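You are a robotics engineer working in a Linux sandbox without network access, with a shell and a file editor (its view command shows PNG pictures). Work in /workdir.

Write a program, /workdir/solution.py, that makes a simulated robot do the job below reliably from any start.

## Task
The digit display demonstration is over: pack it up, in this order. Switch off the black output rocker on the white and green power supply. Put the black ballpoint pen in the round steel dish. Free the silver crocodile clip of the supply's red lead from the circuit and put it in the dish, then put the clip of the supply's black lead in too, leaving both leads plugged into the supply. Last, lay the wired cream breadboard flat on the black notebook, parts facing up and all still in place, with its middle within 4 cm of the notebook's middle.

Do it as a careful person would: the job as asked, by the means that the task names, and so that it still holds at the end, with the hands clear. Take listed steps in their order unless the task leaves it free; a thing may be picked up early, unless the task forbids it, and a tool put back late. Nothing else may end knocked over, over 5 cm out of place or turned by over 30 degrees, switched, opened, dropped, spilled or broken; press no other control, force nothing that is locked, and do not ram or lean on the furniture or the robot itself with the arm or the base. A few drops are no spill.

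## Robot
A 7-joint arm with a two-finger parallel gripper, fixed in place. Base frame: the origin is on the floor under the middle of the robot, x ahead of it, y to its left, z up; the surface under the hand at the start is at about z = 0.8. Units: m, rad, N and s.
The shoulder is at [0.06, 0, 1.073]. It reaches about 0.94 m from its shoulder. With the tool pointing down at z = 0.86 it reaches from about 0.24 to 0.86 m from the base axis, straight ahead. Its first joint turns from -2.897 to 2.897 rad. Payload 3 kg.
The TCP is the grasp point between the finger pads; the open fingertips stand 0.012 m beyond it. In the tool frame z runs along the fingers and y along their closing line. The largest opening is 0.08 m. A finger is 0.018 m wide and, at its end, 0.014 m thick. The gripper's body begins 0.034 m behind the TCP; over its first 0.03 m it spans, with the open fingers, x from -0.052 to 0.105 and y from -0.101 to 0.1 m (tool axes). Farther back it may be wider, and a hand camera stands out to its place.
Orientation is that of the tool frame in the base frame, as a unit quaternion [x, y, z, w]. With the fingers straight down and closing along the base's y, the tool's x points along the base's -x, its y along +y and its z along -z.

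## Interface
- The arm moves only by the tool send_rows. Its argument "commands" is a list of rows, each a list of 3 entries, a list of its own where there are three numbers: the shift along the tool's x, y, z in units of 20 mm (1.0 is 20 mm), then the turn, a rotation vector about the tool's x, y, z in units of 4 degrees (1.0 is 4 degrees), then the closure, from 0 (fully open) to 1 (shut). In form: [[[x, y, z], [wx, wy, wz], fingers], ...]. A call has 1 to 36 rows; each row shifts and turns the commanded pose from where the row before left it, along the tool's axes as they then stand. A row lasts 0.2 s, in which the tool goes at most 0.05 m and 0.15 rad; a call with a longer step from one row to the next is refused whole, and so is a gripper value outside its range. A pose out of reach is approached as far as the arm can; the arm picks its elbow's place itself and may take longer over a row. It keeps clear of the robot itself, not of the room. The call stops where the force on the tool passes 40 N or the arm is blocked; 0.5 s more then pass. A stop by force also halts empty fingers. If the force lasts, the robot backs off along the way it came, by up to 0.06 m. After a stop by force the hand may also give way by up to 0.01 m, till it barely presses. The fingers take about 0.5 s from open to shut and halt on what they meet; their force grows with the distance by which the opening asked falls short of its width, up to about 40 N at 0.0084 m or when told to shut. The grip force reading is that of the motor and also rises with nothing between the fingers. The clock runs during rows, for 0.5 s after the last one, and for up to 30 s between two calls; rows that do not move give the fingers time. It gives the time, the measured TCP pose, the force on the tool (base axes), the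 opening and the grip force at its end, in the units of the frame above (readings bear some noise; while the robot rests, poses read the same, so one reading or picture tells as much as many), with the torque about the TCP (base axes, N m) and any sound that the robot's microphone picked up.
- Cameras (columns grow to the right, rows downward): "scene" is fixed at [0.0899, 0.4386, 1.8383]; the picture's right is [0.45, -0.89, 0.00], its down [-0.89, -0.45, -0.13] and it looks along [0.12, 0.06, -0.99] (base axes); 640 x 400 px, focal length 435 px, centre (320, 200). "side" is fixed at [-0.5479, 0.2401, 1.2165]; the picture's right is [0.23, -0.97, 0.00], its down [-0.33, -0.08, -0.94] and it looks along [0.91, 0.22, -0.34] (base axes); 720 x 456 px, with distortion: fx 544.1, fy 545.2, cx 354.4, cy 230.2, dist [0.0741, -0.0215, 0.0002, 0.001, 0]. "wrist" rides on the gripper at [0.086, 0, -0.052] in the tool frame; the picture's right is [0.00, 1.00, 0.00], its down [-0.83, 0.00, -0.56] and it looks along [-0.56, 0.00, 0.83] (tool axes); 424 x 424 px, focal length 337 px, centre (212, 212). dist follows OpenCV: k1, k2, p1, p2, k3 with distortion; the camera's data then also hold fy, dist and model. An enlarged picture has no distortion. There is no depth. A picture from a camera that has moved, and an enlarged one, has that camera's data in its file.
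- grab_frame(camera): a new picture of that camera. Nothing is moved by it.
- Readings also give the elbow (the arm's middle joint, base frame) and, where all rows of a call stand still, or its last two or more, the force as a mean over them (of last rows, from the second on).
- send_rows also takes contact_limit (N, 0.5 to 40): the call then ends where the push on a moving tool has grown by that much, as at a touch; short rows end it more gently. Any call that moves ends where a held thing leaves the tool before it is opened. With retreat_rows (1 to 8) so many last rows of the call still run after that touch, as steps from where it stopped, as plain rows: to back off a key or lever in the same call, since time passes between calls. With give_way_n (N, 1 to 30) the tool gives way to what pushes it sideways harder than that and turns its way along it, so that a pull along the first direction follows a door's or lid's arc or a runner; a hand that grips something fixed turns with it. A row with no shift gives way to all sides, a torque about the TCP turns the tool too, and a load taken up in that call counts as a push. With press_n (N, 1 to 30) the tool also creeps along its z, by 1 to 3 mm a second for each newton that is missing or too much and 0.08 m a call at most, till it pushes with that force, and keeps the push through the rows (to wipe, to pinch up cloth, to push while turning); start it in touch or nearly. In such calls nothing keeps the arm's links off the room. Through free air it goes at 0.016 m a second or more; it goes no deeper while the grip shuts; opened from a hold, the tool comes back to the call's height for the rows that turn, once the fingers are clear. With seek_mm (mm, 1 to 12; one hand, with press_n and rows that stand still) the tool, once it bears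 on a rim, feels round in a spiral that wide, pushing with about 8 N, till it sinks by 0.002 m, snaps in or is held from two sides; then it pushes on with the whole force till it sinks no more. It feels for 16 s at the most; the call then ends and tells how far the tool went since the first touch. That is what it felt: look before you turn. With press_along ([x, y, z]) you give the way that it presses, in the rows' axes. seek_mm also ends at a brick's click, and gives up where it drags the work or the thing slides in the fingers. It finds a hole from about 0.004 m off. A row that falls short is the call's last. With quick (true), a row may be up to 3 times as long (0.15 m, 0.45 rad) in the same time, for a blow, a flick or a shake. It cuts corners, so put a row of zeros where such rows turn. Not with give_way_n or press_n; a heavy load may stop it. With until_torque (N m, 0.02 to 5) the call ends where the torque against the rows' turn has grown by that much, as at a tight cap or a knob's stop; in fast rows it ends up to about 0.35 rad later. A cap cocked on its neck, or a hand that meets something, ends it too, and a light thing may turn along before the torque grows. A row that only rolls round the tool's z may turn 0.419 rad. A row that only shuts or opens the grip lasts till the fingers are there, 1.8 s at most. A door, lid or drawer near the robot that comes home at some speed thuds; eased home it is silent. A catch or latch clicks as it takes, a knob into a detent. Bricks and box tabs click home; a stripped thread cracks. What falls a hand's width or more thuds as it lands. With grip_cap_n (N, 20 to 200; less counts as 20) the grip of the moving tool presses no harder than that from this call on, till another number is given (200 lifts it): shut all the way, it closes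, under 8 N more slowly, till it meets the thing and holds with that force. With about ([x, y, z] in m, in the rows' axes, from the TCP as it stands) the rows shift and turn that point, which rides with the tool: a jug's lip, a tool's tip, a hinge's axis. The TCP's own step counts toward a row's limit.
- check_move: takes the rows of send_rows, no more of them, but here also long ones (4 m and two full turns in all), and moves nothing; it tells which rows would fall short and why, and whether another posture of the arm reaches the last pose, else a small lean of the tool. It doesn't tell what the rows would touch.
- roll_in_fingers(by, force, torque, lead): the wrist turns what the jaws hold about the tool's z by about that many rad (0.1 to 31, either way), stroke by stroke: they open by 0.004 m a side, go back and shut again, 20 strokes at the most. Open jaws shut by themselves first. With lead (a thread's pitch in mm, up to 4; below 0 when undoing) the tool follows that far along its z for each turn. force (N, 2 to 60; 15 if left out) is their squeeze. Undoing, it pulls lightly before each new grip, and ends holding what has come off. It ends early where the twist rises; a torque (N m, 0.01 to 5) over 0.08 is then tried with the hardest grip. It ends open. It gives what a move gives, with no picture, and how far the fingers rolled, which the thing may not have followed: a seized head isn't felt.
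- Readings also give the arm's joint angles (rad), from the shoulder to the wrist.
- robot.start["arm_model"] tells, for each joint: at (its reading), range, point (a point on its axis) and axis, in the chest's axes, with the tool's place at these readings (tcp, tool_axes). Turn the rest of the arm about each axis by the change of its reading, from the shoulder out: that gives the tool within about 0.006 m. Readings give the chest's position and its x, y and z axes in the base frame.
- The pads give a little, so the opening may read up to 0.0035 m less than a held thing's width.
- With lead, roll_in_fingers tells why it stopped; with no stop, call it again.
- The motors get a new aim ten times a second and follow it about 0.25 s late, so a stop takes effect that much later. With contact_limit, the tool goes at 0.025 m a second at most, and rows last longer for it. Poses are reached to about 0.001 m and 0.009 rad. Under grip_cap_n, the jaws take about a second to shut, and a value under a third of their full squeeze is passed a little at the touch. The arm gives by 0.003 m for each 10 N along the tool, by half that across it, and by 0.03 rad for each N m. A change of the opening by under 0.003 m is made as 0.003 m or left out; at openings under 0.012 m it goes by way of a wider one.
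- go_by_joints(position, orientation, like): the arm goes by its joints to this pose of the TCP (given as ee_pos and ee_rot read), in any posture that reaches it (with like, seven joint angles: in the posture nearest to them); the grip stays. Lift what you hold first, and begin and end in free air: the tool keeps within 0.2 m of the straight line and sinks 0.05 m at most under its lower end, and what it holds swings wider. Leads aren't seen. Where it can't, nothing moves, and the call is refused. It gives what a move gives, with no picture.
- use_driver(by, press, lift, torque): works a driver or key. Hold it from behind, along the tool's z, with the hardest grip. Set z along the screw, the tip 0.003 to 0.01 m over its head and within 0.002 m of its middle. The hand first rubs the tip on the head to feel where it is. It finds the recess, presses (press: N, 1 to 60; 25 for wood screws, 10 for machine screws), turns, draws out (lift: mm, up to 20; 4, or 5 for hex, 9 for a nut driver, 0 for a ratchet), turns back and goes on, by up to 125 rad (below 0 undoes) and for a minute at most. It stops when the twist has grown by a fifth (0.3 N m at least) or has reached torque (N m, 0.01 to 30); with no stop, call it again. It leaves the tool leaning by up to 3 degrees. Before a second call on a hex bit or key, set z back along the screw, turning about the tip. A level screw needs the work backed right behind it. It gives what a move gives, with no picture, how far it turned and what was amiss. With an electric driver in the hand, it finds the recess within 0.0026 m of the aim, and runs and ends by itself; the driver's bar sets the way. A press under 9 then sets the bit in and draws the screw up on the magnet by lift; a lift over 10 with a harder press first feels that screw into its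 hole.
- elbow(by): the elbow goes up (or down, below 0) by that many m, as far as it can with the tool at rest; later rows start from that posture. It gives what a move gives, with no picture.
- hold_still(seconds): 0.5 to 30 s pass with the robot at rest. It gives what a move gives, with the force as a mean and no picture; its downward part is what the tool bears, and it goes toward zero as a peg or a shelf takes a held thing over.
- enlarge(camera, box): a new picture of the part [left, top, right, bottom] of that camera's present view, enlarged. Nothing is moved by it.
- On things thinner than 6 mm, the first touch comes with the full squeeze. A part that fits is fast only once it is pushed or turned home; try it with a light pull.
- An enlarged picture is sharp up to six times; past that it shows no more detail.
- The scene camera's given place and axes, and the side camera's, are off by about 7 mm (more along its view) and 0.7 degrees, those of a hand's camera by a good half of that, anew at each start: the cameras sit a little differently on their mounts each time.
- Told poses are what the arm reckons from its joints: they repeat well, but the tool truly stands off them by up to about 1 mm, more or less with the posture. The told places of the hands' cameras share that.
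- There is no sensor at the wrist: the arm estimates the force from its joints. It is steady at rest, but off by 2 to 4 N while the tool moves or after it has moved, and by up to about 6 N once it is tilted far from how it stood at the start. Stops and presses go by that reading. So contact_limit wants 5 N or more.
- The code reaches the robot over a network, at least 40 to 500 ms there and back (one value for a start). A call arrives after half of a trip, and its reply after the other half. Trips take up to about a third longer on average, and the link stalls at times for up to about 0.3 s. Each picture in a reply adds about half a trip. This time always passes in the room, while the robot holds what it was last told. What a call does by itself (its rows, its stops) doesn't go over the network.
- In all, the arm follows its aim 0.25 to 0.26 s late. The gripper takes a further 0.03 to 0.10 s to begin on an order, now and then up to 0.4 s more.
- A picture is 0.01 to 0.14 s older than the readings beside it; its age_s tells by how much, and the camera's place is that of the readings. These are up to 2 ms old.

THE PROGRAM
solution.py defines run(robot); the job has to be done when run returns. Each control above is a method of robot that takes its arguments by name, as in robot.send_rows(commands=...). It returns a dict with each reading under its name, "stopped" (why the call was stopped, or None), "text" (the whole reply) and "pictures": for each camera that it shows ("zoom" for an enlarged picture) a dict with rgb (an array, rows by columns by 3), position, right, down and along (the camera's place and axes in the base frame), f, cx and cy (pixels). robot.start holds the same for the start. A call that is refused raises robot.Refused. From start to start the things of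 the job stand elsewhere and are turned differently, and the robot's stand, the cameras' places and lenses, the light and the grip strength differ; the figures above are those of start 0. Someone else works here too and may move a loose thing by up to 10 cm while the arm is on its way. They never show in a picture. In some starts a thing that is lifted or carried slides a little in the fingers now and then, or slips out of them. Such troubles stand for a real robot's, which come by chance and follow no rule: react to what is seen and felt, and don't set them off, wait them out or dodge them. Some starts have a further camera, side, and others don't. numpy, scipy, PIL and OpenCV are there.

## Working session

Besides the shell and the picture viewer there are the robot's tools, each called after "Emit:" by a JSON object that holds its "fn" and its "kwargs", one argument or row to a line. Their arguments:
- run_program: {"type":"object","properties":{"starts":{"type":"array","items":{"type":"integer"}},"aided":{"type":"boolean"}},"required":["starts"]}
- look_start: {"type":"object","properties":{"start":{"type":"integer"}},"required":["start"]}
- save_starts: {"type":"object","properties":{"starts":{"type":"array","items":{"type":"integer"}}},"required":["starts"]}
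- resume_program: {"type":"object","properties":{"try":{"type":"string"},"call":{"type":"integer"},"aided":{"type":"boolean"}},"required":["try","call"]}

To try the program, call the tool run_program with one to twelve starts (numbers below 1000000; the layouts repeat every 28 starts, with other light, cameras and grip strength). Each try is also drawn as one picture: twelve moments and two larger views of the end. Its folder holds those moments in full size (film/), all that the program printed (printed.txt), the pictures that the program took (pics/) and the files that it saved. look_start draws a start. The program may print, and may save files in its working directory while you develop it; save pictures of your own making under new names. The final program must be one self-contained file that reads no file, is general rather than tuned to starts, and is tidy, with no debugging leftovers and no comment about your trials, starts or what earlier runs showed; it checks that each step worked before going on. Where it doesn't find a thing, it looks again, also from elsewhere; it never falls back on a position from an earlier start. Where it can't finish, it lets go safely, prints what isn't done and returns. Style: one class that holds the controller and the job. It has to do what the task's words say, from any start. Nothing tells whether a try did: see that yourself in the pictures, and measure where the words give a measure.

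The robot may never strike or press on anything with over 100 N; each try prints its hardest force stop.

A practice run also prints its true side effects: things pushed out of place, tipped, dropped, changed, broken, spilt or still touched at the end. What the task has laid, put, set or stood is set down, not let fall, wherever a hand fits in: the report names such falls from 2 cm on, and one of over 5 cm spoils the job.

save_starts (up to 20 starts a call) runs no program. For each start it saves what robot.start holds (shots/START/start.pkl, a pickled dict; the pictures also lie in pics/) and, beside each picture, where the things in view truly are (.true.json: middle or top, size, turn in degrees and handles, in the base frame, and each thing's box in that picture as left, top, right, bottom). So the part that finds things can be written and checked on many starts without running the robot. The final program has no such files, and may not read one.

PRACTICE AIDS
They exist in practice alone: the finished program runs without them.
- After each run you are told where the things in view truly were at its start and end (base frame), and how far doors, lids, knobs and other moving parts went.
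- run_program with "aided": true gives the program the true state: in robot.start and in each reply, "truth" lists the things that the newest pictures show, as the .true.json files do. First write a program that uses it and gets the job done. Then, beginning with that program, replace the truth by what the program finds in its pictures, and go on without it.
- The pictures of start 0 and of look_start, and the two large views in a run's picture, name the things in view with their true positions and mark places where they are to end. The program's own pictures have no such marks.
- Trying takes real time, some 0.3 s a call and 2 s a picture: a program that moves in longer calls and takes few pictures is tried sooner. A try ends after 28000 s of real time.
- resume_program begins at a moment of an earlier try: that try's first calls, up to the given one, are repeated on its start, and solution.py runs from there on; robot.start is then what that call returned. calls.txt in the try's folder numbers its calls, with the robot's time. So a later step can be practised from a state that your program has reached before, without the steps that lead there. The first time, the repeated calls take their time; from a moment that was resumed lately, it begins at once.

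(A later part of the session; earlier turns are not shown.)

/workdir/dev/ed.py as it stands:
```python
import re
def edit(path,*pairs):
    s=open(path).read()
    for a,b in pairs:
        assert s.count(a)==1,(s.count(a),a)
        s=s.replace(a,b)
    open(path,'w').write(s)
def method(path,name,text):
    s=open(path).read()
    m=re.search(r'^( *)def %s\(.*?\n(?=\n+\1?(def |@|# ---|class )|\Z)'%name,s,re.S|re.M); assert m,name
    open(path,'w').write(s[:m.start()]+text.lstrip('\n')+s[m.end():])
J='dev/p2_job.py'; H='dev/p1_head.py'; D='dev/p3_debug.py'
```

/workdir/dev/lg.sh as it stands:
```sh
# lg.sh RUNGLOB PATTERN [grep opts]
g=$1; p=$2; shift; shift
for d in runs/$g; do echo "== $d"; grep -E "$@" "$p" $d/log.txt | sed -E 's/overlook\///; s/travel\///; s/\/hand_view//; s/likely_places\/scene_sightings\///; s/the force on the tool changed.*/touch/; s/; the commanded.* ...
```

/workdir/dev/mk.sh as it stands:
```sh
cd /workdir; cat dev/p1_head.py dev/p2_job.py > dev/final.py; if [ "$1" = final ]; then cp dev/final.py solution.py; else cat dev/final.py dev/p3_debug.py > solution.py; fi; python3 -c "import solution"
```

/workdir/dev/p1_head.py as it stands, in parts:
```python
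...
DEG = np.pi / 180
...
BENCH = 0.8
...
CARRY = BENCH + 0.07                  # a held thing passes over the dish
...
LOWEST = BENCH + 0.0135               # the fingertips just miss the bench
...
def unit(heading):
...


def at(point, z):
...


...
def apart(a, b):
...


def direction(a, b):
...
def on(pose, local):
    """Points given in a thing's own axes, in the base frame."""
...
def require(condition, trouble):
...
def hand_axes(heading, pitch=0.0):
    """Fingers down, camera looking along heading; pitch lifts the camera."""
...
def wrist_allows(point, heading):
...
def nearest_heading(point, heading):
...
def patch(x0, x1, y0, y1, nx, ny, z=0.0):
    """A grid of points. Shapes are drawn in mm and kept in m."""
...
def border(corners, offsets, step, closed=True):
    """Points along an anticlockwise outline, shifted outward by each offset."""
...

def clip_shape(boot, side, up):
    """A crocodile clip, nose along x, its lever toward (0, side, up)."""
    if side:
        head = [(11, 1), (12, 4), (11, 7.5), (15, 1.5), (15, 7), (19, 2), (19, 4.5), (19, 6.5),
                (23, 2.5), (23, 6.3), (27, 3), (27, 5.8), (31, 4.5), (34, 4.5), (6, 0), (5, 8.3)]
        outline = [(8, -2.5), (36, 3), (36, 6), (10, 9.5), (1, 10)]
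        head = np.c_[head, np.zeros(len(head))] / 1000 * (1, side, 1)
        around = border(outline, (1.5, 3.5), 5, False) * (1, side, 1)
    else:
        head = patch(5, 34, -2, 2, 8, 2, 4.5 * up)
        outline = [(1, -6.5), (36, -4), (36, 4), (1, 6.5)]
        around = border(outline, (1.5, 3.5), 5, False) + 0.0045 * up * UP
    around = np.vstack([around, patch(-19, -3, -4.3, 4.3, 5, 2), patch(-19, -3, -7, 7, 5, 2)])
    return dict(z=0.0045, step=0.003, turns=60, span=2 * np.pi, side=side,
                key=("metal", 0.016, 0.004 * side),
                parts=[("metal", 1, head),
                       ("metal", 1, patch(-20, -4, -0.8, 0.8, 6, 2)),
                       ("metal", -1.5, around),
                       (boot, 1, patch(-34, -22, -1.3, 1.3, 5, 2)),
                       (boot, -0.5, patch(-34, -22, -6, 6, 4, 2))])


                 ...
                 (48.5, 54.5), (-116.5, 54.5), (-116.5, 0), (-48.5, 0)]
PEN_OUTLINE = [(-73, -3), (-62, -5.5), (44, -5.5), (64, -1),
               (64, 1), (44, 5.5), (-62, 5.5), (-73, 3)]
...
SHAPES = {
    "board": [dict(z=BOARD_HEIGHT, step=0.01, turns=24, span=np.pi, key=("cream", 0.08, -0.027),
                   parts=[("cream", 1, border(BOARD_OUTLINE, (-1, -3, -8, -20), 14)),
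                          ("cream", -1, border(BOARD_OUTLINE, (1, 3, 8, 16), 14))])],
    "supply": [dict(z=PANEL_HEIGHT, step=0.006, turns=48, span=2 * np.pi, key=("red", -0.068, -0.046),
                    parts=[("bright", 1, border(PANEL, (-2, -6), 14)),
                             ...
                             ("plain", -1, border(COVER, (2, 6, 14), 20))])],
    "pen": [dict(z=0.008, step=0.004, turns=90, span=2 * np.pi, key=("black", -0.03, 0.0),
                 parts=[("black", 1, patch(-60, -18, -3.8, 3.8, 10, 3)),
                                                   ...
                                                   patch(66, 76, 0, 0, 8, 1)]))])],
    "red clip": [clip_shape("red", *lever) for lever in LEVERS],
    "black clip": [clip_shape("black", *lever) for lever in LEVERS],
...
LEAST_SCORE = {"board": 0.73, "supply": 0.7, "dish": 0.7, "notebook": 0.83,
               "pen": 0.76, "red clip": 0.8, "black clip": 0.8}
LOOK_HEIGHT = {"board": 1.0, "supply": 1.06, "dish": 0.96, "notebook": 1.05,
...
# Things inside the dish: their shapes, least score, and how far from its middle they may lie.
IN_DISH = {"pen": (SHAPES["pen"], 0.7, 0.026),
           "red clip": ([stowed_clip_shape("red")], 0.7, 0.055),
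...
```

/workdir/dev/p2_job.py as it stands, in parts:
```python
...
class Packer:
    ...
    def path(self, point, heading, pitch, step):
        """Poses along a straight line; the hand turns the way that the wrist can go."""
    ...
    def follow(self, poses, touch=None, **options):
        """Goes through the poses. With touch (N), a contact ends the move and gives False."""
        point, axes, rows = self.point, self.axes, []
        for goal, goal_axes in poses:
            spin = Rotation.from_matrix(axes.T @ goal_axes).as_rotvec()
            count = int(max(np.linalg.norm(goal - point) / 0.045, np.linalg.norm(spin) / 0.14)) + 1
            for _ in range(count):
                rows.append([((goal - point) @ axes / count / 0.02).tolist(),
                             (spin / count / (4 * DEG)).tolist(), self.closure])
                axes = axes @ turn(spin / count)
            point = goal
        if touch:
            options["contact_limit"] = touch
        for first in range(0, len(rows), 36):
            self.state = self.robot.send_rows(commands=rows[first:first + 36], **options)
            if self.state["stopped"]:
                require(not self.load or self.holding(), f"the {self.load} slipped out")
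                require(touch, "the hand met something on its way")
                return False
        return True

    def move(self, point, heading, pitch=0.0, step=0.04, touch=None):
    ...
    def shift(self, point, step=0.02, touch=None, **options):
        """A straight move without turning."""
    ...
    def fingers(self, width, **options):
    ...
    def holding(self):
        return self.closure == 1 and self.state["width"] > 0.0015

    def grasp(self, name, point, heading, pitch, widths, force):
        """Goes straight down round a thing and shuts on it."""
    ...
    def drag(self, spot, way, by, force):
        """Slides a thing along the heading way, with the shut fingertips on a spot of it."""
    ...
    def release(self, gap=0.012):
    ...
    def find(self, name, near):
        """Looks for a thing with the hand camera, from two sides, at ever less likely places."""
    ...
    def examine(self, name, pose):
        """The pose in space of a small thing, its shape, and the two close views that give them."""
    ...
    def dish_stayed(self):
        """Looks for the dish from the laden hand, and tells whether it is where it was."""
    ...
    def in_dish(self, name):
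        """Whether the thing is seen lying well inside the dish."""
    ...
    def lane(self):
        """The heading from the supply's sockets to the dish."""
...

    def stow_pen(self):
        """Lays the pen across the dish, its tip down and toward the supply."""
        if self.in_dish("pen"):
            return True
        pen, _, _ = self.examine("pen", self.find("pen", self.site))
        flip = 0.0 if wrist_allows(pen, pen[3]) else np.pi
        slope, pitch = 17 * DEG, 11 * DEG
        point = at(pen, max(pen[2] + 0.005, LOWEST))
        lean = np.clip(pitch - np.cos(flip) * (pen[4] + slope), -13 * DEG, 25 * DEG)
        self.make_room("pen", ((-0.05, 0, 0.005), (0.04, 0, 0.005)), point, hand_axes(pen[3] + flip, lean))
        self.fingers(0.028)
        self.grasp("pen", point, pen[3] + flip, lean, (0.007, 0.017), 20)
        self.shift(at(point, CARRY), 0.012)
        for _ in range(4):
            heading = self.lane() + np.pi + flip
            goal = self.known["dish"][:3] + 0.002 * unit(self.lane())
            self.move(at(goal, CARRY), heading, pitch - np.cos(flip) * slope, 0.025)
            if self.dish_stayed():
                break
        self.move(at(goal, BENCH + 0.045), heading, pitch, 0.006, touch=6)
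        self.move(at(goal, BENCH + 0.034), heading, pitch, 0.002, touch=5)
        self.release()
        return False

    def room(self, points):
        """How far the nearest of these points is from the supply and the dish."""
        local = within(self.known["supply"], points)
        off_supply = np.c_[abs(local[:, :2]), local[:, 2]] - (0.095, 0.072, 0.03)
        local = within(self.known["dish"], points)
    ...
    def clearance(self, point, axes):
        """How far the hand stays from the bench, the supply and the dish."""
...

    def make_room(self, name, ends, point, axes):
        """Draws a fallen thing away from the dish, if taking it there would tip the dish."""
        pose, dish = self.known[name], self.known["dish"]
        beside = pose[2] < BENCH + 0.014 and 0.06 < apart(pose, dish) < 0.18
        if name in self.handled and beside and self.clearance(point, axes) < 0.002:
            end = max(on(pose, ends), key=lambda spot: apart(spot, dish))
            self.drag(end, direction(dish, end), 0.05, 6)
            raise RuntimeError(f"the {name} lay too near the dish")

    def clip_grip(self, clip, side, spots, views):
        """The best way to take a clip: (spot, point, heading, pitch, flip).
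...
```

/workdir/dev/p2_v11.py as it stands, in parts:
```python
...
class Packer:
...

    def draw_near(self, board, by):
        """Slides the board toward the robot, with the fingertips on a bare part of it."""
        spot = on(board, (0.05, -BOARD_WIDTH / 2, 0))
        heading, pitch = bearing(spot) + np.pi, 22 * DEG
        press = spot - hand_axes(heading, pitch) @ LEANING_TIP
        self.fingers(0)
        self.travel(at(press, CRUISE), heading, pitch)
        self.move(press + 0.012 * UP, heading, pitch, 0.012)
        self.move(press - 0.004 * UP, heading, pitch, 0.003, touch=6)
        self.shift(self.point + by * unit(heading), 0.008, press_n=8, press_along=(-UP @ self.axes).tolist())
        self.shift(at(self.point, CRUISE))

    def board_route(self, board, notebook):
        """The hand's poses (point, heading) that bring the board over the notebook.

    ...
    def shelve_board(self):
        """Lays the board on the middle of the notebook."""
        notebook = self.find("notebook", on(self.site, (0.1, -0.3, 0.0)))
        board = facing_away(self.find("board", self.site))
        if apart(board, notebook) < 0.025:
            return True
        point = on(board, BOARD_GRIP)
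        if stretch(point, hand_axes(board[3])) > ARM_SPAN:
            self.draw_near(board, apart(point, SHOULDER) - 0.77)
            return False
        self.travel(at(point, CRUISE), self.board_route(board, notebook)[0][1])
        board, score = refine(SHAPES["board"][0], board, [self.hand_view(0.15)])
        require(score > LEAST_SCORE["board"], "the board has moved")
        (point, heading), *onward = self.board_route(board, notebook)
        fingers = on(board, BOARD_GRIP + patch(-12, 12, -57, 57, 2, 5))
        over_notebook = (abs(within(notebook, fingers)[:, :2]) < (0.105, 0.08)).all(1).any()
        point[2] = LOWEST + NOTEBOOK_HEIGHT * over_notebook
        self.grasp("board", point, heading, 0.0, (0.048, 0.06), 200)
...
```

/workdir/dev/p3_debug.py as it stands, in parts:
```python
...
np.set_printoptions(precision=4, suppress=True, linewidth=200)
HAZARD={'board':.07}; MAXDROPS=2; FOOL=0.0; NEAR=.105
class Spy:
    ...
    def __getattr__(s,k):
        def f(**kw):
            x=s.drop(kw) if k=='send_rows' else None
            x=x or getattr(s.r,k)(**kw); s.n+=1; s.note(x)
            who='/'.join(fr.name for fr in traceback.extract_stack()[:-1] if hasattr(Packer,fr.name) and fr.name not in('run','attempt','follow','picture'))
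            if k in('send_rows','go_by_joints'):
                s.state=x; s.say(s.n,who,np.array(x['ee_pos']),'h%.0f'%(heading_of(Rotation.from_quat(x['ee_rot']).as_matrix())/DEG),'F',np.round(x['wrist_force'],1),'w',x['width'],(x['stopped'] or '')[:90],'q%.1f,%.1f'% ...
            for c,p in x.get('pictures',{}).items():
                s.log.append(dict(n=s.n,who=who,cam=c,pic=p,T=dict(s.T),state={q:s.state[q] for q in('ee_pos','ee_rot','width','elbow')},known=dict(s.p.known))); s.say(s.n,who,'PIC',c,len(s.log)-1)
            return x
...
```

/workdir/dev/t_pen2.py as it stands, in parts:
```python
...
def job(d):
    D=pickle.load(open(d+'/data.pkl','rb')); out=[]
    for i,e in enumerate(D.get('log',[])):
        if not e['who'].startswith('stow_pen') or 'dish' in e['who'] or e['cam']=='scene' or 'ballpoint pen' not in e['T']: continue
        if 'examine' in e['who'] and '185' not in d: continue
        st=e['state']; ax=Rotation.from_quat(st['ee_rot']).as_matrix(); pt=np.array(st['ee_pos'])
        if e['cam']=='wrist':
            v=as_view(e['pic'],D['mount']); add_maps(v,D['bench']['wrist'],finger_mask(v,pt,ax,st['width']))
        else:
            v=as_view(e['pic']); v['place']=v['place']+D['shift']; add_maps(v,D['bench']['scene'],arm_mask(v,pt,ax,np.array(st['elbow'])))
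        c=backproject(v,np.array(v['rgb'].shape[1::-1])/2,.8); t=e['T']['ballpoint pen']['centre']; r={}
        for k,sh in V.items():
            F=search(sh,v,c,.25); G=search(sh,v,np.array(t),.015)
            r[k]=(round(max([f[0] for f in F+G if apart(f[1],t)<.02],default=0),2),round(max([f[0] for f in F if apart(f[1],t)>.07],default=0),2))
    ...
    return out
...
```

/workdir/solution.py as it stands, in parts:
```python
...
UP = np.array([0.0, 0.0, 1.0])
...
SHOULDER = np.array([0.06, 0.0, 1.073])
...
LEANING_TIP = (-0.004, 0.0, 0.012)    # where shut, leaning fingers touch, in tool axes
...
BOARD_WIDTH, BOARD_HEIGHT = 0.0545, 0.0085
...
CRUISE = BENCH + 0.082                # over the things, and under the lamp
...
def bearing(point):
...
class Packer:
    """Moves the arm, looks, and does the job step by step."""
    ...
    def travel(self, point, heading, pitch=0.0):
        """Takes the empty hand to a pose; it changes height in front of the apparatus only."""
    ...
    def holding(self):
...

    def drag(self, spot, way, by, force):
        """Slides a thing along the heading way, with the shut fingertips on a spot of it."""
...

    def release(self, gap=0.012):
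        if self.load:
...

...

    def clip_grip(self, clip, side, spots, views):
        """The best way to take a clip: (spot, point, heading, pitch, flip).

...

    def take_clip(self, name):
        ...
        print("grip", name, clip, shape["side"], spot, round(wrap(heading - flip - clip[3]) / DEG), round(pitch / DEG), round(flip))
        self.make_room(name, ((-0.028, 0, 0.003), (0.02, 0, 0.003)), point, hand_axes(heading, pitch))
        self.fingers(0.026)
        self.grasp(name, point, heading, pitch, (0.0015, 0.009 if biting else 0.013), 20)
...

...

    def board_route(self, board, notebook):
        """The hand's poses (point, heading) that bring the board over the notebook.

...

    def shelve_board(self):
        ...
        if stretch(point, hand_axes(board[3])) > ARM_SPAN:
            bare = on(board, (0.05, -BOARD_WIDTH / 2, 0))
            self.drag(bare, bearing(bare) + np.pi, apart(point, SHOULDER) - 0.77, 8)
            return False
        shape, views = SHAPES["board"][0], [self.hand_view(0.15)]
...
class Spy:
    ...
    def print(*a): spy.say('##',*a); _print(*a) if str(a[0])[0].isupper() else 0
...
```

```bash
cd /workdir && python3 - <<'E'
import sys; sys.path.insert(0,'dev')
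from ed import *
s=open(H).read()
a=s.index('    "pen": [dict(z=0.008'); b=s.index('    "red clip": [clip_shape("red"')
s=s[:a]+'    "pen": [pen_shape(on_bench=True), pen_shape(on_bench=False)],\n'+s[b:]
a=s.index('PEN_OUTLINE = '); b=s.index('COVER = ')
s=s[:a]+s[b:]
s=s.replace('''def clip_shape(boot, side, up):''','''def pen_shape(on_bench):
    """The pen, tip along x. Unlike a thing's dark edge, it has the same ground on both sides."""
    outline = [(-73, -3), (-62, -5.5), (44, -5.5), (64, -1), (64, 1), (44, 5.5), (-62, 5.5), (-73, 3)]
    ends = np.vstack([patch(-72, -64, -1.5, 1.5, 4, 2), patch(48, 62, 0, 0, 8, 1)])
    past_ends = np.vstack([patch(-83, -75, -1.5, 1.5, 4, 2), patch(66, 76, 0, 0, 8, 1)])
    ground = -0.35 if on_bench else 0.35
    return dict(z=0.008, step=0.004, turns=90, span=2 * np.pi, key=("black", -0.03, 0.0),
                parts=[("black", 1, patch(-60, -18, -3.8, 3.8, 10, 3)),
                       ("metal", 0.1, patch(3, 28, -2, 2, 9, 3)),
                       ("black", 1, patch(-8, 42, -4, 4, 10, 2)),
                       ("black", 0.5, ends),
                       ("black", -2, border(outline, (1.7, 5), 7)),
                       ("black", -0.5, past_ends),
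                       ("plain", ground, patch(-66, 24, 12, 16, 8, 2)),
                       ("plain", ground, patch(-66, 24, -16, -12, 8, 2))])


def clip_shape(boot, side, up):''')
open(H,'w').write(s)
edit(H,('"pen": 0.76,','"pen": 0.75,'),('IN_DISH = {"pen": (SHAPES["pen"], 0.7','IN_DISH = {"pen": ([pen_shape(on_bench=False)], 0.7'))
method(J,'stow_pen','''    def stow_pen(self):
        """Lays the pen across the dish, its tip down and toward the supply."""
        def ease(flip):
            clear = self.clearance(point, hand_axes(pen[3] + flip, lean * np.cos(flip)))
            return wrist_allows(pen, pen[3] + flip), min(clear, 0.004)

        if self.in_dish("pen"):
            return True
        pen, _, _ = self.examine("pen", self.find("pen", self.site))
        point = at(pen, max(pen[2] + 0.005, LOWEST))
        lean = -np.clip(pen[4] + 6 * DEG, -13 * DEG, 13 * DEG)
        flip = max((0.0, np.pi), key=ease)
        heading, sense = pen[3] + flip, np.cos(flip)
        self.make_room("pen", (-0.052, 0.042), point, hand_axes(heading, lean * sense))
        self.fingers(0.028)
        self.grasp("pen", point, heading, lean * sense, (0.007, 0.017), 20)
        self.shift(at(point, CARRY), 0.012)
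        for _ in range(4):
            goal = self.known["dish"][:3] + 0.002 * unit(self.lane())
            heading = nearest_heading(goal, self.lane() + np.pi + flip)
            self.move(at(goal, CARRY), heading, -6 * DEG * sense, 0.025)
            if self.dish_stayed():
                break
        self.move(at(goal, BENCH + 0.045), heading, 11 * DEG * sense, 0.006, touch=6)
        self.move(at(goal, BENCH + 0.034), heading, 11 * DEG * sense, 0.002, touch=5)
        self.release()
        return False
''')
method(J,'make_room','''    def make_room(self, name, ends, point, axes):
        """Draws a fallen thing lengthwise off the dish, if taking it there would tip the dish."""
        pose, dish = self.known[name], self.known["dish"]
        beside = pose[2] < BENCH + 0.014 and 0.06 < apart(pose, dish) < 0.18
        if name in self.handled and beside and self.clearance(point, axes) < 0.001:
            end = max((on(pose, (x, 0, 0)) for x in ends), key=lambda spot: apart(spot, dish))
            spot = at(end, BENCH + 0.008) + 0.005 * unit(direction(dish, end))
            self.drag(spot, direction(pose, end), 0.05, 5)
            raise RuntimeError(f"the {name} lay too near the dish")
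''')
edit(D,("HAZARD={'board':.07}; MAXDROPS=2; FOOL=0.0; NEAR=.105","HAZARD={'board':.04}; MAXDROPS=2; FOOL=0.0; NEAR=.105"))
E
sh dev/mk.sh; python3 dev/t_dish.py 23; sh dev/lg.sh '025_start171' 'held thing left' -B22 | grep -E "TRUE|refine|grasp/f|left|search board"; sh dev/lg.sh '025_start185' 'held thing left' -B14 | grep -E "TRUE|examined|grip|grasp/f|left"
```

```text
pen True 126 [('024_start158', 19, (0.78, 0.024)), ('024_start158', 46, (0.79, 0.013)), ('024_start158', 50, (0.79, 0.013)), ('024_start158', 44, (0.8, 0.004))]
pen False 77 [('025_start179', 27, (0.69, 0.087)), ('025_start179', 69, (0.69, 0.092)), ('025_start179', 41, (0.68, 0.084)), ('025_start179', 62, (0.68, 0.092))]
red clip True 100 [('024_start160', 48, (0.87, 0.047)), ('024_start160', 52, (0.88, 0.047)), ('024_start160', 50, (0.91, 0.044)), ('024_start160', 54, (0.91, 0.045))]
red clip False 103 [('025_start168', 56, (0.36, 0.069)), ('025_start168', 55, (0.35, 0.065)), ('025_start185', 72, (0.35, 0.065)), ('024_start161', 25, (0.34, 0.072))]
black clip True 64 [('024_start160', 50, (0.85, 0.036)), ('023_start142', 50, (0.87, 0.039)), ('024_start160', 52, (0.87, 0.032)), ('023_start142', 44, (0.88, 0.039))]
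black clip False 139 [('024_start165', 47, (0.71, 0.023)), ('025_start185', 73, (0.68, 0.025)), ('025_start185', 95, (0.68, 0.024)), ('025_start171', 41, (0.67, 0.024))]
 search board [0.87, 0.87, 0.66, 0.6] [0.3947 0.6867 0.8085 3.0356]
 search board [0.84, 0.84, 0.61, 0.6] [ 0.3974 0.6748 0.8215 -0.0942]
 search board [0.87, 0.87, 0.87, 0.58] [ 0.3952 0.6869 0.8085 -0.11]
 search board [0.84, 0.84, 0.84, 0.6] [0.3941 0.6744 0.8215 3.0513]
 refine [ 0.3951 0.6866 0.8094 -0.1021 -0.0079] 0.89
 refine [ 0.3954 0.6865 0.8094 -0.1021 -0.0079] 0.91
309 shelve_board/grasp/fingers [0.4576 0.6522 0.8136] h174 F [-0.1 1.7 0.7] w 0.0545 q0.9,0.2 
310 shelve_board/shift [0.4573 0.6534 0.8522] h174 F [-0.5 0.2 0.2] w 0.0 stopped in row 4: the held thing left the tool
 examined black clip [-0.0308 0.549 0.8136 5.1773 -0.2157] 0.92 err [0.8 3.8 4.9]
## grip black clip [-0.0308 0.549 0.8136 5.1773 -0.2157] -1 0.011 -4 0 0
 TRUE black clip [-0.035, 0.549, 0.809] -> [-0.031, 0.549, 0.806] -152.0 5
304 stow_clip/take_clip/grasp/fingers [-0.0284 0.538 0.8194] h-68 F [ 0.4 0.8 -0.3] w 0.0059 q1.3,0.4 
305 stow_clip/take_clip/shift [-0.0288 0.5381 0.8316] h-68 F [0.4 0.8 0.2] w 0.0 stopped in row 3: the held thing left the tool
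```

Emit:
{"fn": "run_program", "kwargs": {
  "starts": [179,185,190],
  "aided": true
}}

```text
start 179: the program ran to its end; ended at 675 s after 392 calls; force stops 2, the hardest at 40 N; side effects: red lead alligator clip was let fall 3 cm into its place; picture: runs/026_start179/film.png
truly, at the start (base frame, m): supply output switch middle [0.744, 0.01, 0.87], turned to 10.0 degrees (shut -10.0, open 10.0); ballpoint pen middle [0.558, -0.284, 0.811], turned -167.0 degrees; steel parts dish middle [0.341, -0.174, 0.821], turned -75.0 degrees; red lead alligator clip middle [0.538, -0.227, 0.803], turned -104.0 degrees; black lead alligator clip middle [0.564, -0.091, 0.804], turned 126.0 degrees; wired breadboard middle [0.648, -0.285, 0.804], turned -90.0 degrees; notebook middle [0.289, -0.406, 0.806], turned -110.0 degrees; red supply lead middle [0.561, -0.012, 0.814]; black supply lead middle [0.603, -0.02, 0.815]; black lead clip jaw middle [0.543, -0.099, 0.804], turned to -2.2 degrees (shut 0.0, open 21.0); black supply lead plug middle [0.734, 0.063, 0.874], turned -90.0 degrees; red supply lead plug middle [0.734, 0.097, 0.874], turned -90.0 degrees; bench lamp head middle [0.764, -0.1, 1.201], turned to -0.0 degrees (shut 0.0, open 45.0); supply mains switch middle [0.744, 0.148, 0.87], turned to 10.0 degrees (shut -10.0, open 10.0); pliers middle [0.58, 0.362, 0.808], turned -10.0 degrees
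truly, at the end (base frame, m): supply output switch middle [0.744, 0.01, 0.87], turned to -10.0 degrees (shut -10.0, open 10.0); ballpoint pen middle [0.338, -0.178, 0.829], turned -147.0 degrees; steel parts dish middle [0.341, -0.174, 0.821], turned -75.0 degrees; red lead alligator clip middle [0.37, -0.192, 0.828], turned 123.0 degrees; black lead alligator clip middle [0.328, -0.149, 0.823], turned 114.0 degrees; wired breadboard middle [0.287, -0.414, 0.817], turned 164.0 degrees; notebook middle [0.288, -0.408, 0.806], turned -110.0 degrees; bit eight jumper middle [0.29, -0.413, 0.83], turned 164.0 degrees; bit four jumper middle [0.293, -0.416, 0.829], turned 164.0 degrees; segment e resistor middle [0.309, -0.44, 0.828], turned 164.0 degrees; segment d resistor middle [0.307, -0.434, 0.827], turned 164.0 degrees; bit two jumper middle [0.293, -0.415, 0.826], turned 164.0 degrees; segment c resistor middle [0.304, -0.438, 0.826], turned 164.0 degrees; tall unused rail jumper middle [0.267, -0.401, 0.826], turned 164.0 degrees; segment e jumper middle [0.273, -0.451, 0.828], turned 164.0 degrees; bit one jumper middle [0.285, -0.412, 0.823], turned 164.0 degrees
truly, parts that move: supply output switch turns from -10 (shut) to 10 (open) degrees: 10 at the start, -10 to 10 on the way, -10 at the end; black lead clip jaw turns from 0 (shut) to 21 (open) degrees: -2.2 at the start, -2.2 to 12.1 on the way, -2.2 at the end; bench lamp head turns from 0 (shut) to 45 (open) degrees: -0 at the start, -0 to -0 on the way, -0 at the end; supply mains switch turns from -10 (shut) to 10 (open) degrees: 10 at the start, 10 to 10 on the way, 10 at the end; red lead clip jaw turns from 0 (shut) to 21 (open) degrees: 0.1 at the start, -2.2 to 13.3 on the way, -2.2 at the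 end; pen click button slides from 0 (shut) to 6 (open) mm: -0 at the start, -0 to -0 on the way, -0 at the end; voltage selector turns from 0 (shut) to 160 (open) degrees: 80 at the start, 80 to 80 on the way, 80 at the end; current limit selector turns from 0 (shut) to 120 (open) degrees: 80 at the start, 80 to 80 on the way, 80 at the end
forced drop pen [ 0.426 -0.219  0.87 ]
Trying again: the pen slipped out
Trying again: the hand met something on its way
Trying again: the hand met something on its way
Trying again: the pen lay too near the dish
forced drop red clip [ 0.435 -0.153  0.87 ]
Trying again: the red clip slipped out
Trying again: the red clip slipped out
forced drop black clip [ 0.403 -0.096  0.87 ]
Trying again: the black clip slipped out
forced drop board [ 0.565 -0.347  0.854]
Trying again: the board slipped out
forced drop board [ 0.427 -0.34   0.853]
Trying again: the board slipped out
All packed up.

start 185: the program ran to its end; ended at 471 s after 267 calls; force stops 0; side effects: pen was dropped, not set down; ballpoint pen was let fall 6 cm into its place; picture: runs/026_start185/film.png
truly, at the start (base frame, m): supply output switch middle [0.04, 0.844, 0.87], turned to 10.0 degrees (shut -10.0, open 10.0); ballpoint pen middle [0.334, 0.658, 0.811], turned -77.0 degrees; steel parts dish middle [-0.006, 0.448, 0.821], turned 75.0 degrees; red lead alligator clip middle [0.277, 0.638, 0.803], turned -14.0 degrees; black lead alligator clip middle [0.048, 0.717, 0.804], turned -156.0 degrees; wired breadboard middle [0.335, 0.748, 0.804], turned 0.0 degrees; notebook middle [0.492, 0.416, 0.806], turned 170.0 degrees; red supply lead middle [0.062, 0.661, 0.814]
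truly, at the end (base frame, m): supply output switch middle [0.04, 0.844, 0.87], turned to -10.0 degrees (shut -10.0, open 10.0); ballpoint pen middle [0.083, 0.486, 0.806], turned -85.0 degrees; steel parts dish middle [-0.006, 0.448, 0.821], turned 75.0 degrees; red lead alligator clip middle [0.277, 0.638, 0.804], turned -14.0 degrees; black lead alligator clip middle [0.048, 0.717, 0.804], turned -156.0 degrees; wired breadboard middle [0.335, 0.748, 0.804], turned 0.0 degrees; notebook middle [0.492, 0.416, 0.806], turned 170.0 degrees; red supply lead middle [0.062, 0.661, 0.814]; black supply lead middle [0.032, 0.743, 0.815]; pen click button middle [0.088, 0.417, 0.805], slid to -0.0 (shut 0.0, open 0.006); red lead clip jaw middle [0.288, 0.657, 0.804], turned to 0.1 degrees (shut 0.0, open 21.0); black supply lead plug middle [-0.013, 0.834, 0.874], turned 0.0 degrees; ten-way switch block middle [0.307, 0.72, 0.81], turned 0.0 degrees; red supply lead plug middle [-0.047, 0.834, 0.874], turned 0.0 degrees; seven-segment display middle [0.306, 0.776, 0.81], turned 0.0 degrees; current limit selector middle [0.004, 0.881, 0.873], turned to 80.0 degrees (shut 0.0, open 120.0)
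truly, parts that move: supply output switch turns from -10 (shut) to 10 (open) degrees: 10 at the start, -10 to 10 on the way, -10 at the end; pen click button slides from 0 (shut) to 6 (open) mm: -0 at the start, -0 to -0 on the way, -0 at the end; red lead clip jaw turns from 0 (shut) to 21 (open) degrees: 0.1 at the start, 0.1 to 0.1 on the way, 0.1 at the end; supply mains switch turns from -10 (shut) to 10 (open) degrees: 10 at the start, 10 to 10 on the way, 10 at the end; voltage selector turns from 0 (shut) to 160 (open) degrees: 80 at the start, 80 to 80 on the way, 80 at the end; current limit selector turns from 0 (shut) to 120 (open) degrees: 80 at the start, 80 to 80 on the way, 80 at the end; bench lamp head turns from 0 (shut) to 45 (open) degrees: -0 at the start, -0 to -0 on the way, -0 at the end; black lead clip jaw turns from 0 (shut) to 21 (open) degrees: -2.2 at the start, -2.2 to -2.2 on the way, -2.2 at the end
forced drop pen [0.079 0.499 0.87 ]
Trying again: the pen slipped out
Trying again: the pen lay too near the dish
Trying again: the pen lay too near the dish
Trying again: the pen lay too near the dish
Trying again: the pen lay too near the dish
Trying again: the pen lay too near the dish
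Trying again: the pen lay too near the dish
Trying again: the pen lay too near the dish
Trying again: the pen lay too near the dish
Trying again: the pen lay too near the dish
Not done: put the pen in the dish; clear the black lead off the red one; put the red lead's clip in the dish; put the black lead's clip in the dish; see that all three stay in the dish; lay the breadboard on the notebook

start 190: the program ran to its end; ended at 496 s after 271 calls; force stops 1, the hardest at 40 N; side effects: ballpoint pen was let fall 4 cm into its place; picture: runs/026_start190/film.png
truly, at the start (base frame, m): supply output switch middle [0.09, 0.794, 0.87], turned to 10.0 degrees (shut -10.0, open 10.0); ballpoint pen middle [0.384, 0.608, 0.811], turned -77.0 degrees; steel parts dish middle [0.11, 0.366, 0.821], turned -82.0 degrees; red lead alligator clip middle [0.327, 0.588, 0.803], turned -14.0 degrees; black lead alligator clip middle [0.087, 0.556, 0.804], turned -6.0 degrees; wired breadboard middle [0.385, 0.698, 0.804], turned 0.0 degrees; notebook middle [0.389, 0.35, 0.806], turned -154.0 degrees; black supply lead middle [0.083, 0.61, 0.816]; black lead clip jaw middle [0.095, 0.576, 0.804], turned to -2.2 degrees (shut 0.0, open 21.0); red supply lead middle [0.112, 0.611, 0.814]; bench lamp head middle [0.2, 0.814, 1.201], turned to -0.0 degrees (shut 0.0, open 45.0); black supply lead plug middle [0.037, 0.784, 0.874], turned 0.0 degrees; red supply lead plug middle [0.003, 0.784, 0.874], turned 0.0 degrees; supply mains switch middle [-0.048, 0.794, 0.87], turned to 10.0 degrees (shut -10.0, open 10.0); current limit selector middle [0.054, 0.831, 0.873], turned to 80.0 degrees (shut 0.0, open 120.0); red lead clip jaw middle [0.338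, 0.607, 0.804], turned to 0.0 degrees (shut 0.0, open 21.0)
truly, at the end (base frame, m): supply output switch middle [0.09, 0.794, 0.87], turned to -10.0 degrees (shut -10.0, open 10.0); ballpoint pen middle [0.191, 0.414, 0.806], turned -81.0 degrees; steel parts dish middle [0.11, 0.366, 0.821], turned -82.0 degrees; red lead alligator clip middle [0.327, 0.588, 0.804], turned -14.0 degrees; black lead alligator clip middle [0.087, 0.556, 0.804], turned -5.0 degrees; wired breadboard middle [0.385, 0.698, 0.804], turned 0.0 degrees; notebook middle [0.389, 0.35, 0.806], turned -154.0 degrees; black lead clip jaw middle [0.095, 0.577, 0.804], turned to -2.2 degrees (shut 0.0, open 21.0); red supply lead middle [0.112, 0.611, 0.814]; black supply lead middle [0.077, 0.615, 0.816]; pen click button middle [0.201, 0.345, 0.805], slid to -0.0 (shut 0.0, open 0.006); red lead clip jaw middle [0.338, 0.607, 0.804], turned to 0.1 degrees (shut 0.0, open 21.0); ten-way switch block middle [0.357, 0.67, 0.81], turned 0.0 degrees; large unused loop jumper middle [0.413, 0.651, 0.813], turned 0.0 degrees; bit four jumper middle [0.379, 0.698, 0.816], turned 0.0 degrees; bit eight jumper middle [0.383, 0.696, 0.817], turned 0.0 degrees
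truly, parts that move: supply output switch turns from -10 (shut) to 10 (open) degrees: 10 at the start, -10 to 10 on the way, -10 at the end; black lead clip jaw turns from 0 (shut) to 21 (open) degrees: -2.2 at the start, -2.2 to -2.2 on the way, -2.2 at the end; bench lamp head turns from 0 (shut) to 45 (open) degrees: -0 at the start, -0 to -0 on the way, -0 at the end; supply mains switch turns from -10 (shut) to 10 (open) degrees: 10 at the start, 10 to 10 on the way, 10 at the end; current limit selector turns from 0 (shut) to 120 (open) degrees: 80 at the start, 80 to 80 on the way, 80 at the end; red lead clip jaw turns from 0 (shut) to 21 (open) degrees: 0 at the start, 0 to 0.1 on the way, 0.1 at the end; pen click button slides from 0 (shut) to 6 (open) mm: -0 at the start, -0 to -0 on the way, -0 at the end; voltage selector turns from 0 (shut) to 160 (open) degrees: 80 at the start, 80 to 80 on the way, 80 at the end
forced drop pen [0.182 0.43  0.87 ]
Trying again: the pen slipped out
Trying again: the pen lay too near the dish
Trying again: the pen lay too near the dish
Trying again: the pen lay too near the dish
Trying again: the pen lay too near the dish
Trying again: the pen lay too near the dish
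Trying again: the pen lay too near the dish
Trying again: the pen lay too near the dish
Trying again: the pen lay too near the dish
Trying again: the pen lay too near the dish
Not done: put the pen in the dish; clear the black lead off the red one; put the red lead's clip in the dish; put the black lead's clip in the dish; see that all three stay in the dish; lay the breadboard on the notebook
```

```bash
cd /workdir && for s in 185 190 179; do sh dev/lg.sh "026_start$s" 'FORCED' -A125 -m1 | grep -E "drag/|TRUE|examined|Trying|limit" | grep -v fingers | cut -c1-125 | head -14; done;  sh dev/lg.sh '026_*' 'passed its limit' | cut -c1-100; sh dev/lg.sh "026_start179" 'held thing left' -B14 | grep -E "TRUE|examined|grip|grasp/f|left"
```

```text
## Trying again: the pen slipped out
 examined pen [0.0815 0.5004 0.8089 1.6455 0.0195] 0.87 err [ 0.5 -0.6 2.9]
74 stow_pen/make_room/drag/move [0.081 0.5468 0.8818] h94 F [ 0.4 0.7 -1.1] w 0.0 q1.4,0.1 
75 stow_pen/make_room/drag/move [0.0816 0.5474 0.8336] h95 F [0.9 1.8 0.6] w 0.0 q1.5,0.1 
76 stow_pen/make_room/drag/move [0.0814 0.5477 0.8231] h94 F [0.5 2.1 1.7] w 0.0 stopped in row 6: touch
77 stow_pen/make_room/drag/shift [0.078 0.5955 0.815 ] h94 F [ 1. -4.1 7.2] w 0.0 q1.5,0.1 
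78 stow_pen/make_room/drag/shift [0.0781 0.5962 0.8797] h94 F [1. 0.5 0.1] w 0.0 q1.5,0.1 
## Trying again: the pen lay too near the dish
 examined pen [0.0818 0.4982 0.8076 1.6259 0.023 ] 0.91 err [-0.8 -0.8 1.7]
97 stow_pen/make_room/drag/move [0.0827 0.5446 0.8824] h93 F [ 0.8 1.6 -0.6] w 0.0 q1.5,0.0 
98 stow_pen/make_room/drag/move [0.0825 0.5442 0.8321] h94 F [0.1 1.3 0.6] w 0.0 q1.5,0.0 
99 stow_pen/make_room/drag/move [0.0835 0.5452 0.8235] h93 F [0.6 1.5 0.9] w 0.0 stopped in row 6: touch
100 stow_pen/make_room/drag/shift [0.0806 0.5929 0.8149] h93 F [ 1.9 -3.7 6.8] w 0.0 q1.5,0.0 
101 stow_pen/make_room/drag/shift [0.0804 0.5941 0.8808] h93 F [0.1 1.3] w 0.0 q1.5,0.0 
## Trying again: the pen slipped out
 examined pen [0.1856 0.4257 0.8077 1.7321 0.0216] 0.87 err [0.1 2.4 1.7]
78 stow_pen/make_room/drag/move [0.1815 0.4717 0.882 ] h99 F [-1.9 -2. 0.5] w 0.0 q1.2,0.1 
79 stow_pen/make_room/drag/move [0.1815 0.4718 0.8325] h99 F [-0.9 -1.5 1.2] w 0.0 q1.2,0.1 
80 stow_pen/make_room/drag/move [0.1812 0.4726 0.8231] h99 F [-1.5 -0.9 1.3] w 0.0 stopped in row 6: touch
81 stow_pen/make_room/drag/shift [0.1728 0.5215 0.8168] h99 F [-1. -2.1 1.5] w 0.0 q1.3,0.1 
82 stow_pen/make_room/drag/shift [0.1732 0.5208 0.8816] h99 F [ 0.3 -0.5 0.7] w 0.0 q1.2,0.2 
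## Trying again: the pen lay too near the dish
 examined pen [0.1876 0.4251 0.8096 1.7139 0.0258] 0.91 err [0.3 0.3 3.6]
101 stow_pen/make_room/drag/move [0.1846 0.4711 0.8827] h98 F [-1.5 -1. 0.6] w 0.0 q1.3,0.1 
102 stow_pen/make_room/drag/move [0.1838 0.4715 0.8315] h98 F [-1.2 -0.7 1.1] w 0.0 q1.3,0.1 
103 stow_pen/make_room/drag/move [0.1848 0.4714 0.823 ] h98 F [-0.9 -2.1 1.5] w 0.0 stopped in row 5: touch
104 stow_pen/make_room/drag/shift [0.1773 0.521 0.8148] h98 F [-1. -4.3 2.4] w 0.0 q1.3,0.0 
105 stow_pen/make_room/drag/shift [0.1771 0.5201 0.8813] h98 F [-1.2 -1.9 0.5] w 0.0 q1.3,0.1 
## Trying again: the pen slipped out
 examined pen [ 0.4084 -0.201 0.8042 1.228 0.0503] 0.80 err [-3.1 -0.4 -1.7]
73 stow_pen/make_room/drag/move [ 0.3966 -0.2473 0.8823] h-76 F [ 1.1 -0.4 -0.4] w 0.0 q-0.5,-0.2 
74 stow_pen/make_room/drag/move [ 0.3939 -0.2548 0.8823] h-110 F [-0.7 -2.2 -0.2] w 0.0 q-0.5,-0.2 
75 stow_pen/make_room/drag/move [ 0.3934 -0.2536 0.8334] h-109 F [ 1. -0.4 -1.1] w 0.0 q-0.6,-0.1 
76 stow_pen/make_room/drag/move [ 0.3939 -0.2553 0.8241] h-109 F [ 0.7 -1.9 0.4] w 0.0 stopped in row 6: touch
 TRUE ballpoint pen [0.41, -0.198, 0.807] -> [0.404, -0.224, 0.812] -112.0 86
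77 stow_pen/make_room/drag/shift [ 0.3817 -0.2893 0.8201] h-109 F [ 1.6 -3. -0.2] w 0.0 stopped in row 7: the force on the to
## Trying again: the hand met something on its way
 TRUE ballpoint pen [0.404, -0.224, 0.812] -> [0.408, -0.228, 0.813] -122.0 40
 TRUE ballpoint pen [0.408, -0.228, 0.813] -> [0.416, -0.231, 0.806] -123.0 117
 examined pen [ 0.4134 -0.2348 0.8082 0.9906 0.0482] 0.86 err [-4.5 0.1 2.5]
98 stow_pen/make_room/drag/move [ 0.3888 -0.2775 0.8819] h-82 F [-0.5 -1.9 -1.5] w 0.0 q-0.4,-0.4 
99 stow_pen/make_room/drag/move [ 0.3867 -0.2829 0.8826] h-123 F [ 0.7 -0.1 -1.8] w 0.0 q-0.4,-0.4 
== runs/026_start179
77 stow_pen/make_room/drag/shift [ 0.3817 -0.2893 0.8201] h-109 F [ 1.6 -3. -0.2] w 0.0 stopped in r
102 stow_pen/make_room/drag/shift [ 0.3703 -0.3095 0.8195] h-123 F [ 0.8 -1.2 2.4] w 0.0 stopped in 
== runs/026_start185
== runs/026_start190
33 switch_off/move [0.0887 0.7853 0.8855] h-90 F [1.1 0. 0.3] w 0.0 stopped in row 11: the force on 
231 stow_clip/take_clip/grasp/fingers [ 0.4505 -0.1826 0.8142] h32 F [ 1.3 -2.5 0.6] w 0.008 q-0.5,0.0 
 TRUE red clip [0.454, -0.182, 0.804] -> [0.454, -0.182, 0.817] 130.0 35
 TRUE red clip [0.454, -0.182, 0.817] -> [0.468, -0.165, 0.817] 130.0 35
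 TRUE red clip [0.468, -0.165, 0.817] -> [0.468, -0.164, 0.861] 130.0 35
 TRUE red clip [0.468, -0.165, 0.86] -> [0.471, -0.131, 0.86] 130.0 35
 TRUE red clip [0.471, -0.131, 0.86] -> [0.369, -0.194, 0.829] 122.0 20
237 stow_clip/move [ 0.3453 -0.209 0.87 ] h33 F [ 2.5 -0.9 -1.5] w 0.0 stopped in row 4: the held thing left the tool
```

```bash
cd /workdir && python3 - <<'E'
import sys; sys.path.insert(0,'dev')
from ed import *
s=open(J).read()
a=s.index("    def drag("); b=s.index("    def release(")
s=s[:a]+s[b:]
a=s.index("    def make_room("); b=s.index("    def clip_grip(")
s=s[:a]+s[b:]
s=s.replace('''    def board_route(''','''    def draw_near(self, board, by):
        """Slides the board toward the robot, with the fingertips on a bare part of it."""
        spot = on(board, (0.05, -BOARD_WIDTH / 2, 0))
        heading, pitch = bearing(spot) + np.pi, 22 * DEG
        press = spot - hand_axes(heading, pitch) @ LEANING_TIP
        self.fingers(0)
        self.travel(at(press, CRUISE), heading, pitch)
        self.move(press + 0.012 * UP, heading, pitch, 0.012)
        self.move(press - 0.004 * UP, heading, pitch, 0.003, touch=6)
        down = (-UP @ self.axes).tolist()
        self.shift(self.point + by * unit(heading), 0.008, press_n=8, press_along=down)
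        self.shift(at(self.point, CRUISE))

    def board_route(''')
s=s.replace('''    def stow_pen(''','''    def draw_off(self, pen, heading):
        """Takes a pen that has fallen against the dish by its far end, and lays it farther out."""
        dish = self.known["dish"]
        end = max(on(pen, [(-0.06, 0, 0), (0.046, 0, 0)]), key=lambda spot: apart(spot, dish))
        beyond = end + 0.035 * unit(direction(pen, end))
        self.move(at(beyond, CRUISE), heading)
        self.shift(at(beyond, LOWEST), 0.005, touch=8)
        self.shift(at(end, self.point[2]), 0.005, touch=8)
        self.fingers(0, grip_cap_n=20)
        self.shift(self.point + 0.05 * unit(direction(dish, pen)) + 0.003 * UP, 0.005, touch=8)
        self.release()

    def stow_pen(''')
open(J,'w').write(s)
edit(J,('''            bare = on(board, (0.05, -BOARD_WIDTH / 2, 0))
            self.drag(bare, bearing(bare) + np.pi, apart(point, SHOULDER) - 0.77, 8)
''','''            self.draw_near(board, apart(point, SHOULDER) - 0.77)
'''),
('''        self.make_room(name, ((-0.028, 0, 0.003), (0.02, 0, 0.003)), point, hand_axes(heading, pitch))
''',''),
('''        self.make_room("pen", (-0.052, 0.042), point, hand_axes(heading, lean * sense))
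        self.fingers(0.028)
''','''        self.fingers(0.028)
        if ease(flip)[1] < 0 and pen[2] < BENCH + 0.016 and 0.06 < apart(pen, self.known["dish"]) < 0.2:
            self.draw_off(pen, heading)
            return False
'''))
E
sh dev/mk.sh final; cat >> solution.py <<'E'


def run(robot):
    p=Packer(robot); p.closure=1.0
    print(robot.start['finger_force'])
    for k in range(5):
        p.shift(p.point+0.008*UP,0.01,touch=None) if p.holding() else 0
        tr=robot.grab_frame(camera='wrist')['truth']; tr=tr['things'] if isinstance(tr,dict) else tr
        print(p.state['ee_pos'][2],p.state['width'],p.state['finger_force'],p.state['ft_torque'],[(t['centre'],t.get('tilt')) for t in tr if t['name']=='wired breadboard'])
E
```

```text
(no output)
```

Emit:
{"fn": "resume_program", "kwargs": {
  "try": "019_start122",
  "call": 190,
  "aided": true
}}

```text
start 122: the program crashed; ended at 352 s after 5 calls; force stops 0; side effects: none; picture: runs/027_start122/film.png
truly, at the start (base frame, m): supply output switch middle [0.625, 0.569, 0.87], turned to 10.0 degrees (shut -10.0, open 10.0); ballpoint pen middle [0.701, 0.229, 0.811], turned -122.0 degrees; steel parts dish middle [0.333, 0.347, 0.821], turned 126.0 degrees; red lead alligator clip middle [0.647, 0.255, 0.803], turned -59.0 degrees; black lead alligator clip middle [0.507, 0.537, 0.805], turned -66.0 degrees; wired breadboard middle [0.765, 0.292, 0.804], turned -45.0 degrees; notebook middle [0.592, -0.013, 0.806], turned -169.0 degrees; pen click button middle [0.664, 0.171, 0.804], slid to -0.0 (shut 0.0, open 0.006); red lead clip jaw middle [0.668, 0.261, 0.804], turned to 0.1 degrees (shut 0.0, open 21.0); red supply lead middle [0.511, 0.424, 0.814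]; supply wire middle [0.688, 0.276, 0.807], turned -45.0 degrees; ten-way switch block middle [0.726, 0.293, 0.81], turned -45.0 degrees; black supply lead middle [0.473, 0.496, 0.816]; bit eight jumper middle [0.763, 0.293, 0.817], turned -45.0 degrees; bit four jumper middle [0.761, 0.297, 0.816], turned -45.0 degrees; bit two jumper middle [0.761, 0.296, 0.813], turned -45.0 degrees
truly, at the end (base frame, m): supply output switch middle [0.625, 0.569, 0.87], turned to -10.0 degrees (shut -10.0, open 10.0); ballpoint pen middle [0.331, 0.343, 0.829], turned -132.0 degrees; steel parts dish middle [0.333, 0.347, 0.821], turned 126.0 degrees; red lead alligator clip middle [0.352, 0.32, 0.818], turned 139.0 degrees; black lead alligator clip middle [0.311, 0.366, 0.819], turned 143.0 degrees; wired breadboard middle [0.766, 0.292, 0.804], turned -45.0 degrees; notebook middle [0.592, -0.013, 0.806], turned -169.0 degrees; plus link jumper middle [0.791, 0.265, 0.809], turned -45.0 degrees; near board plus rail jumper middle [0.818, 0.199, 0.808], turned -45.0 degrees; large unused loop jumper middle [0.753, 0.239, 0.813], turned -45.0 degrees; near board ground rail jumper middle [0.824, 0.198, 0.808], turned -45.0 degrees; tall unused rail jumper middle [0.777, 0.271, 0.813], turned -45.0 degrees; small unused loop jumper middle [0.745, 0.249, 0.81], turned -45.0 degrees; chip ground jumper middle [0.792, 0.281, 0.81], turned -45.0 degrees; far board plus rail jumper middle [0.812, 0.283, 0.808], turned -45.0 degrees; far board ground rail jumper middle [0.815, 0.284, 0.808], turned -45.0 degrees
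truly, parts that move: supply output switch turns from -10 (shut) to 10 (open) degrees: 10 at the start, -10 to 10 on the way, -10 at the end; pen click button slides from 0 (shut) to 6 (open) mm: -0 at the start, -0 to -0 on the way, -0 at the end; red lead clip jaw turns from 0 (shut) to 21 (open) degrees: 0.1 at the start, -2.2 to 13.9 on the way, -2.2 at the end; black lead clip jaw turns from 0 (shut) to 21 (open) degrees: -2.2 at the start, -2.2 to 11.9 on the way, -2.2 at the end; supply mains switch turns from -10 (shut) to 10 (open) degrees: 10 at the start, 10 to 10 on the way, 10 at the end; current limit selector turns from 0 (shut) to 120 (open) degrees: 80 at the start, 80 to 80 on the way, 80 at the end; voltage selector turns from 0 (shut) to 160 (open) degrees: 80 at the start, 80 to 80 on the way, 80 at the end; bench lamp head turns from 0 (shut) to 45 (open) degrees: -0 at the start, -0 to -0 on the way, -0 at the end
22.9
0.8204 0.0546 22.9 [-0.13, -0.01, 0.09] [([0.765, 0.293, 0.812], 0)]
0.8303 0.0546 0.1 [0.03, -0.08, -0.1] [([0.766, 0.292, 0.804], 0)]
Traceback (most recent call last):
  File "solution.py", line 1105, in run
    p.shift(p.point+0.008*UP,0.01,touch=None) if p.holding() else 0
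    ~~~~~~~^^^^^^^^^^^^^^^^^^^^^^^^^^^^^^^^^^
  File "solution.py", line 581, in shift
    return self.follow([(place, self.axes) for place in places[1:]], touch, **options)
           ~~~~~~~~~~~^^^^^^^^^^^^^^^^^^^^^^^^^^^^^^^^^^^^^^^^^^^^^^^^^^^^^^^^^^^^^^^^
  File "solution.py", line 571, in follow
    require(touch, "the hand met something on its way")
    ~~~~~~~^^^^^^^^^^^^^^^^^^^^^^^^^^^^^^^^^^^^^^^^^^^^
  File "solution.py", line 92, in require
    raise RuntimeError(trouble)
RuntimeError: the hand met something on its way
```

```bash
cd /workdir && python3 - <<'E'
import sys; sys.path.insert(0,'dev')
from ed import *
edit(J,('''            if self.state["stopped"]:
                require(not self.load or self.holding(), f"the {self.load} slipped out")
''','''            require(not self.load or self.holding(), f"the {self.load} slipped out")
            if self.state["stopped"]:
'''),
('''self.state["width"] > 0.0015
''','''self.state["width"] > 0.0015 and self.state["finger_force"] > 2
'''))
edit(D,("'w',x['width'],","'w',x['width'],x['finger_force'],"),("HAZARD={'board':.04}; MAXDROPS=2; FOOL=0.0; NEAR=.105","HAZARD={'board':.04}; MAXDROPS=1; FOOL=0.0; NEAR=.105"))
E
sh dev/mk.sh
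```

```text
(no output)
```

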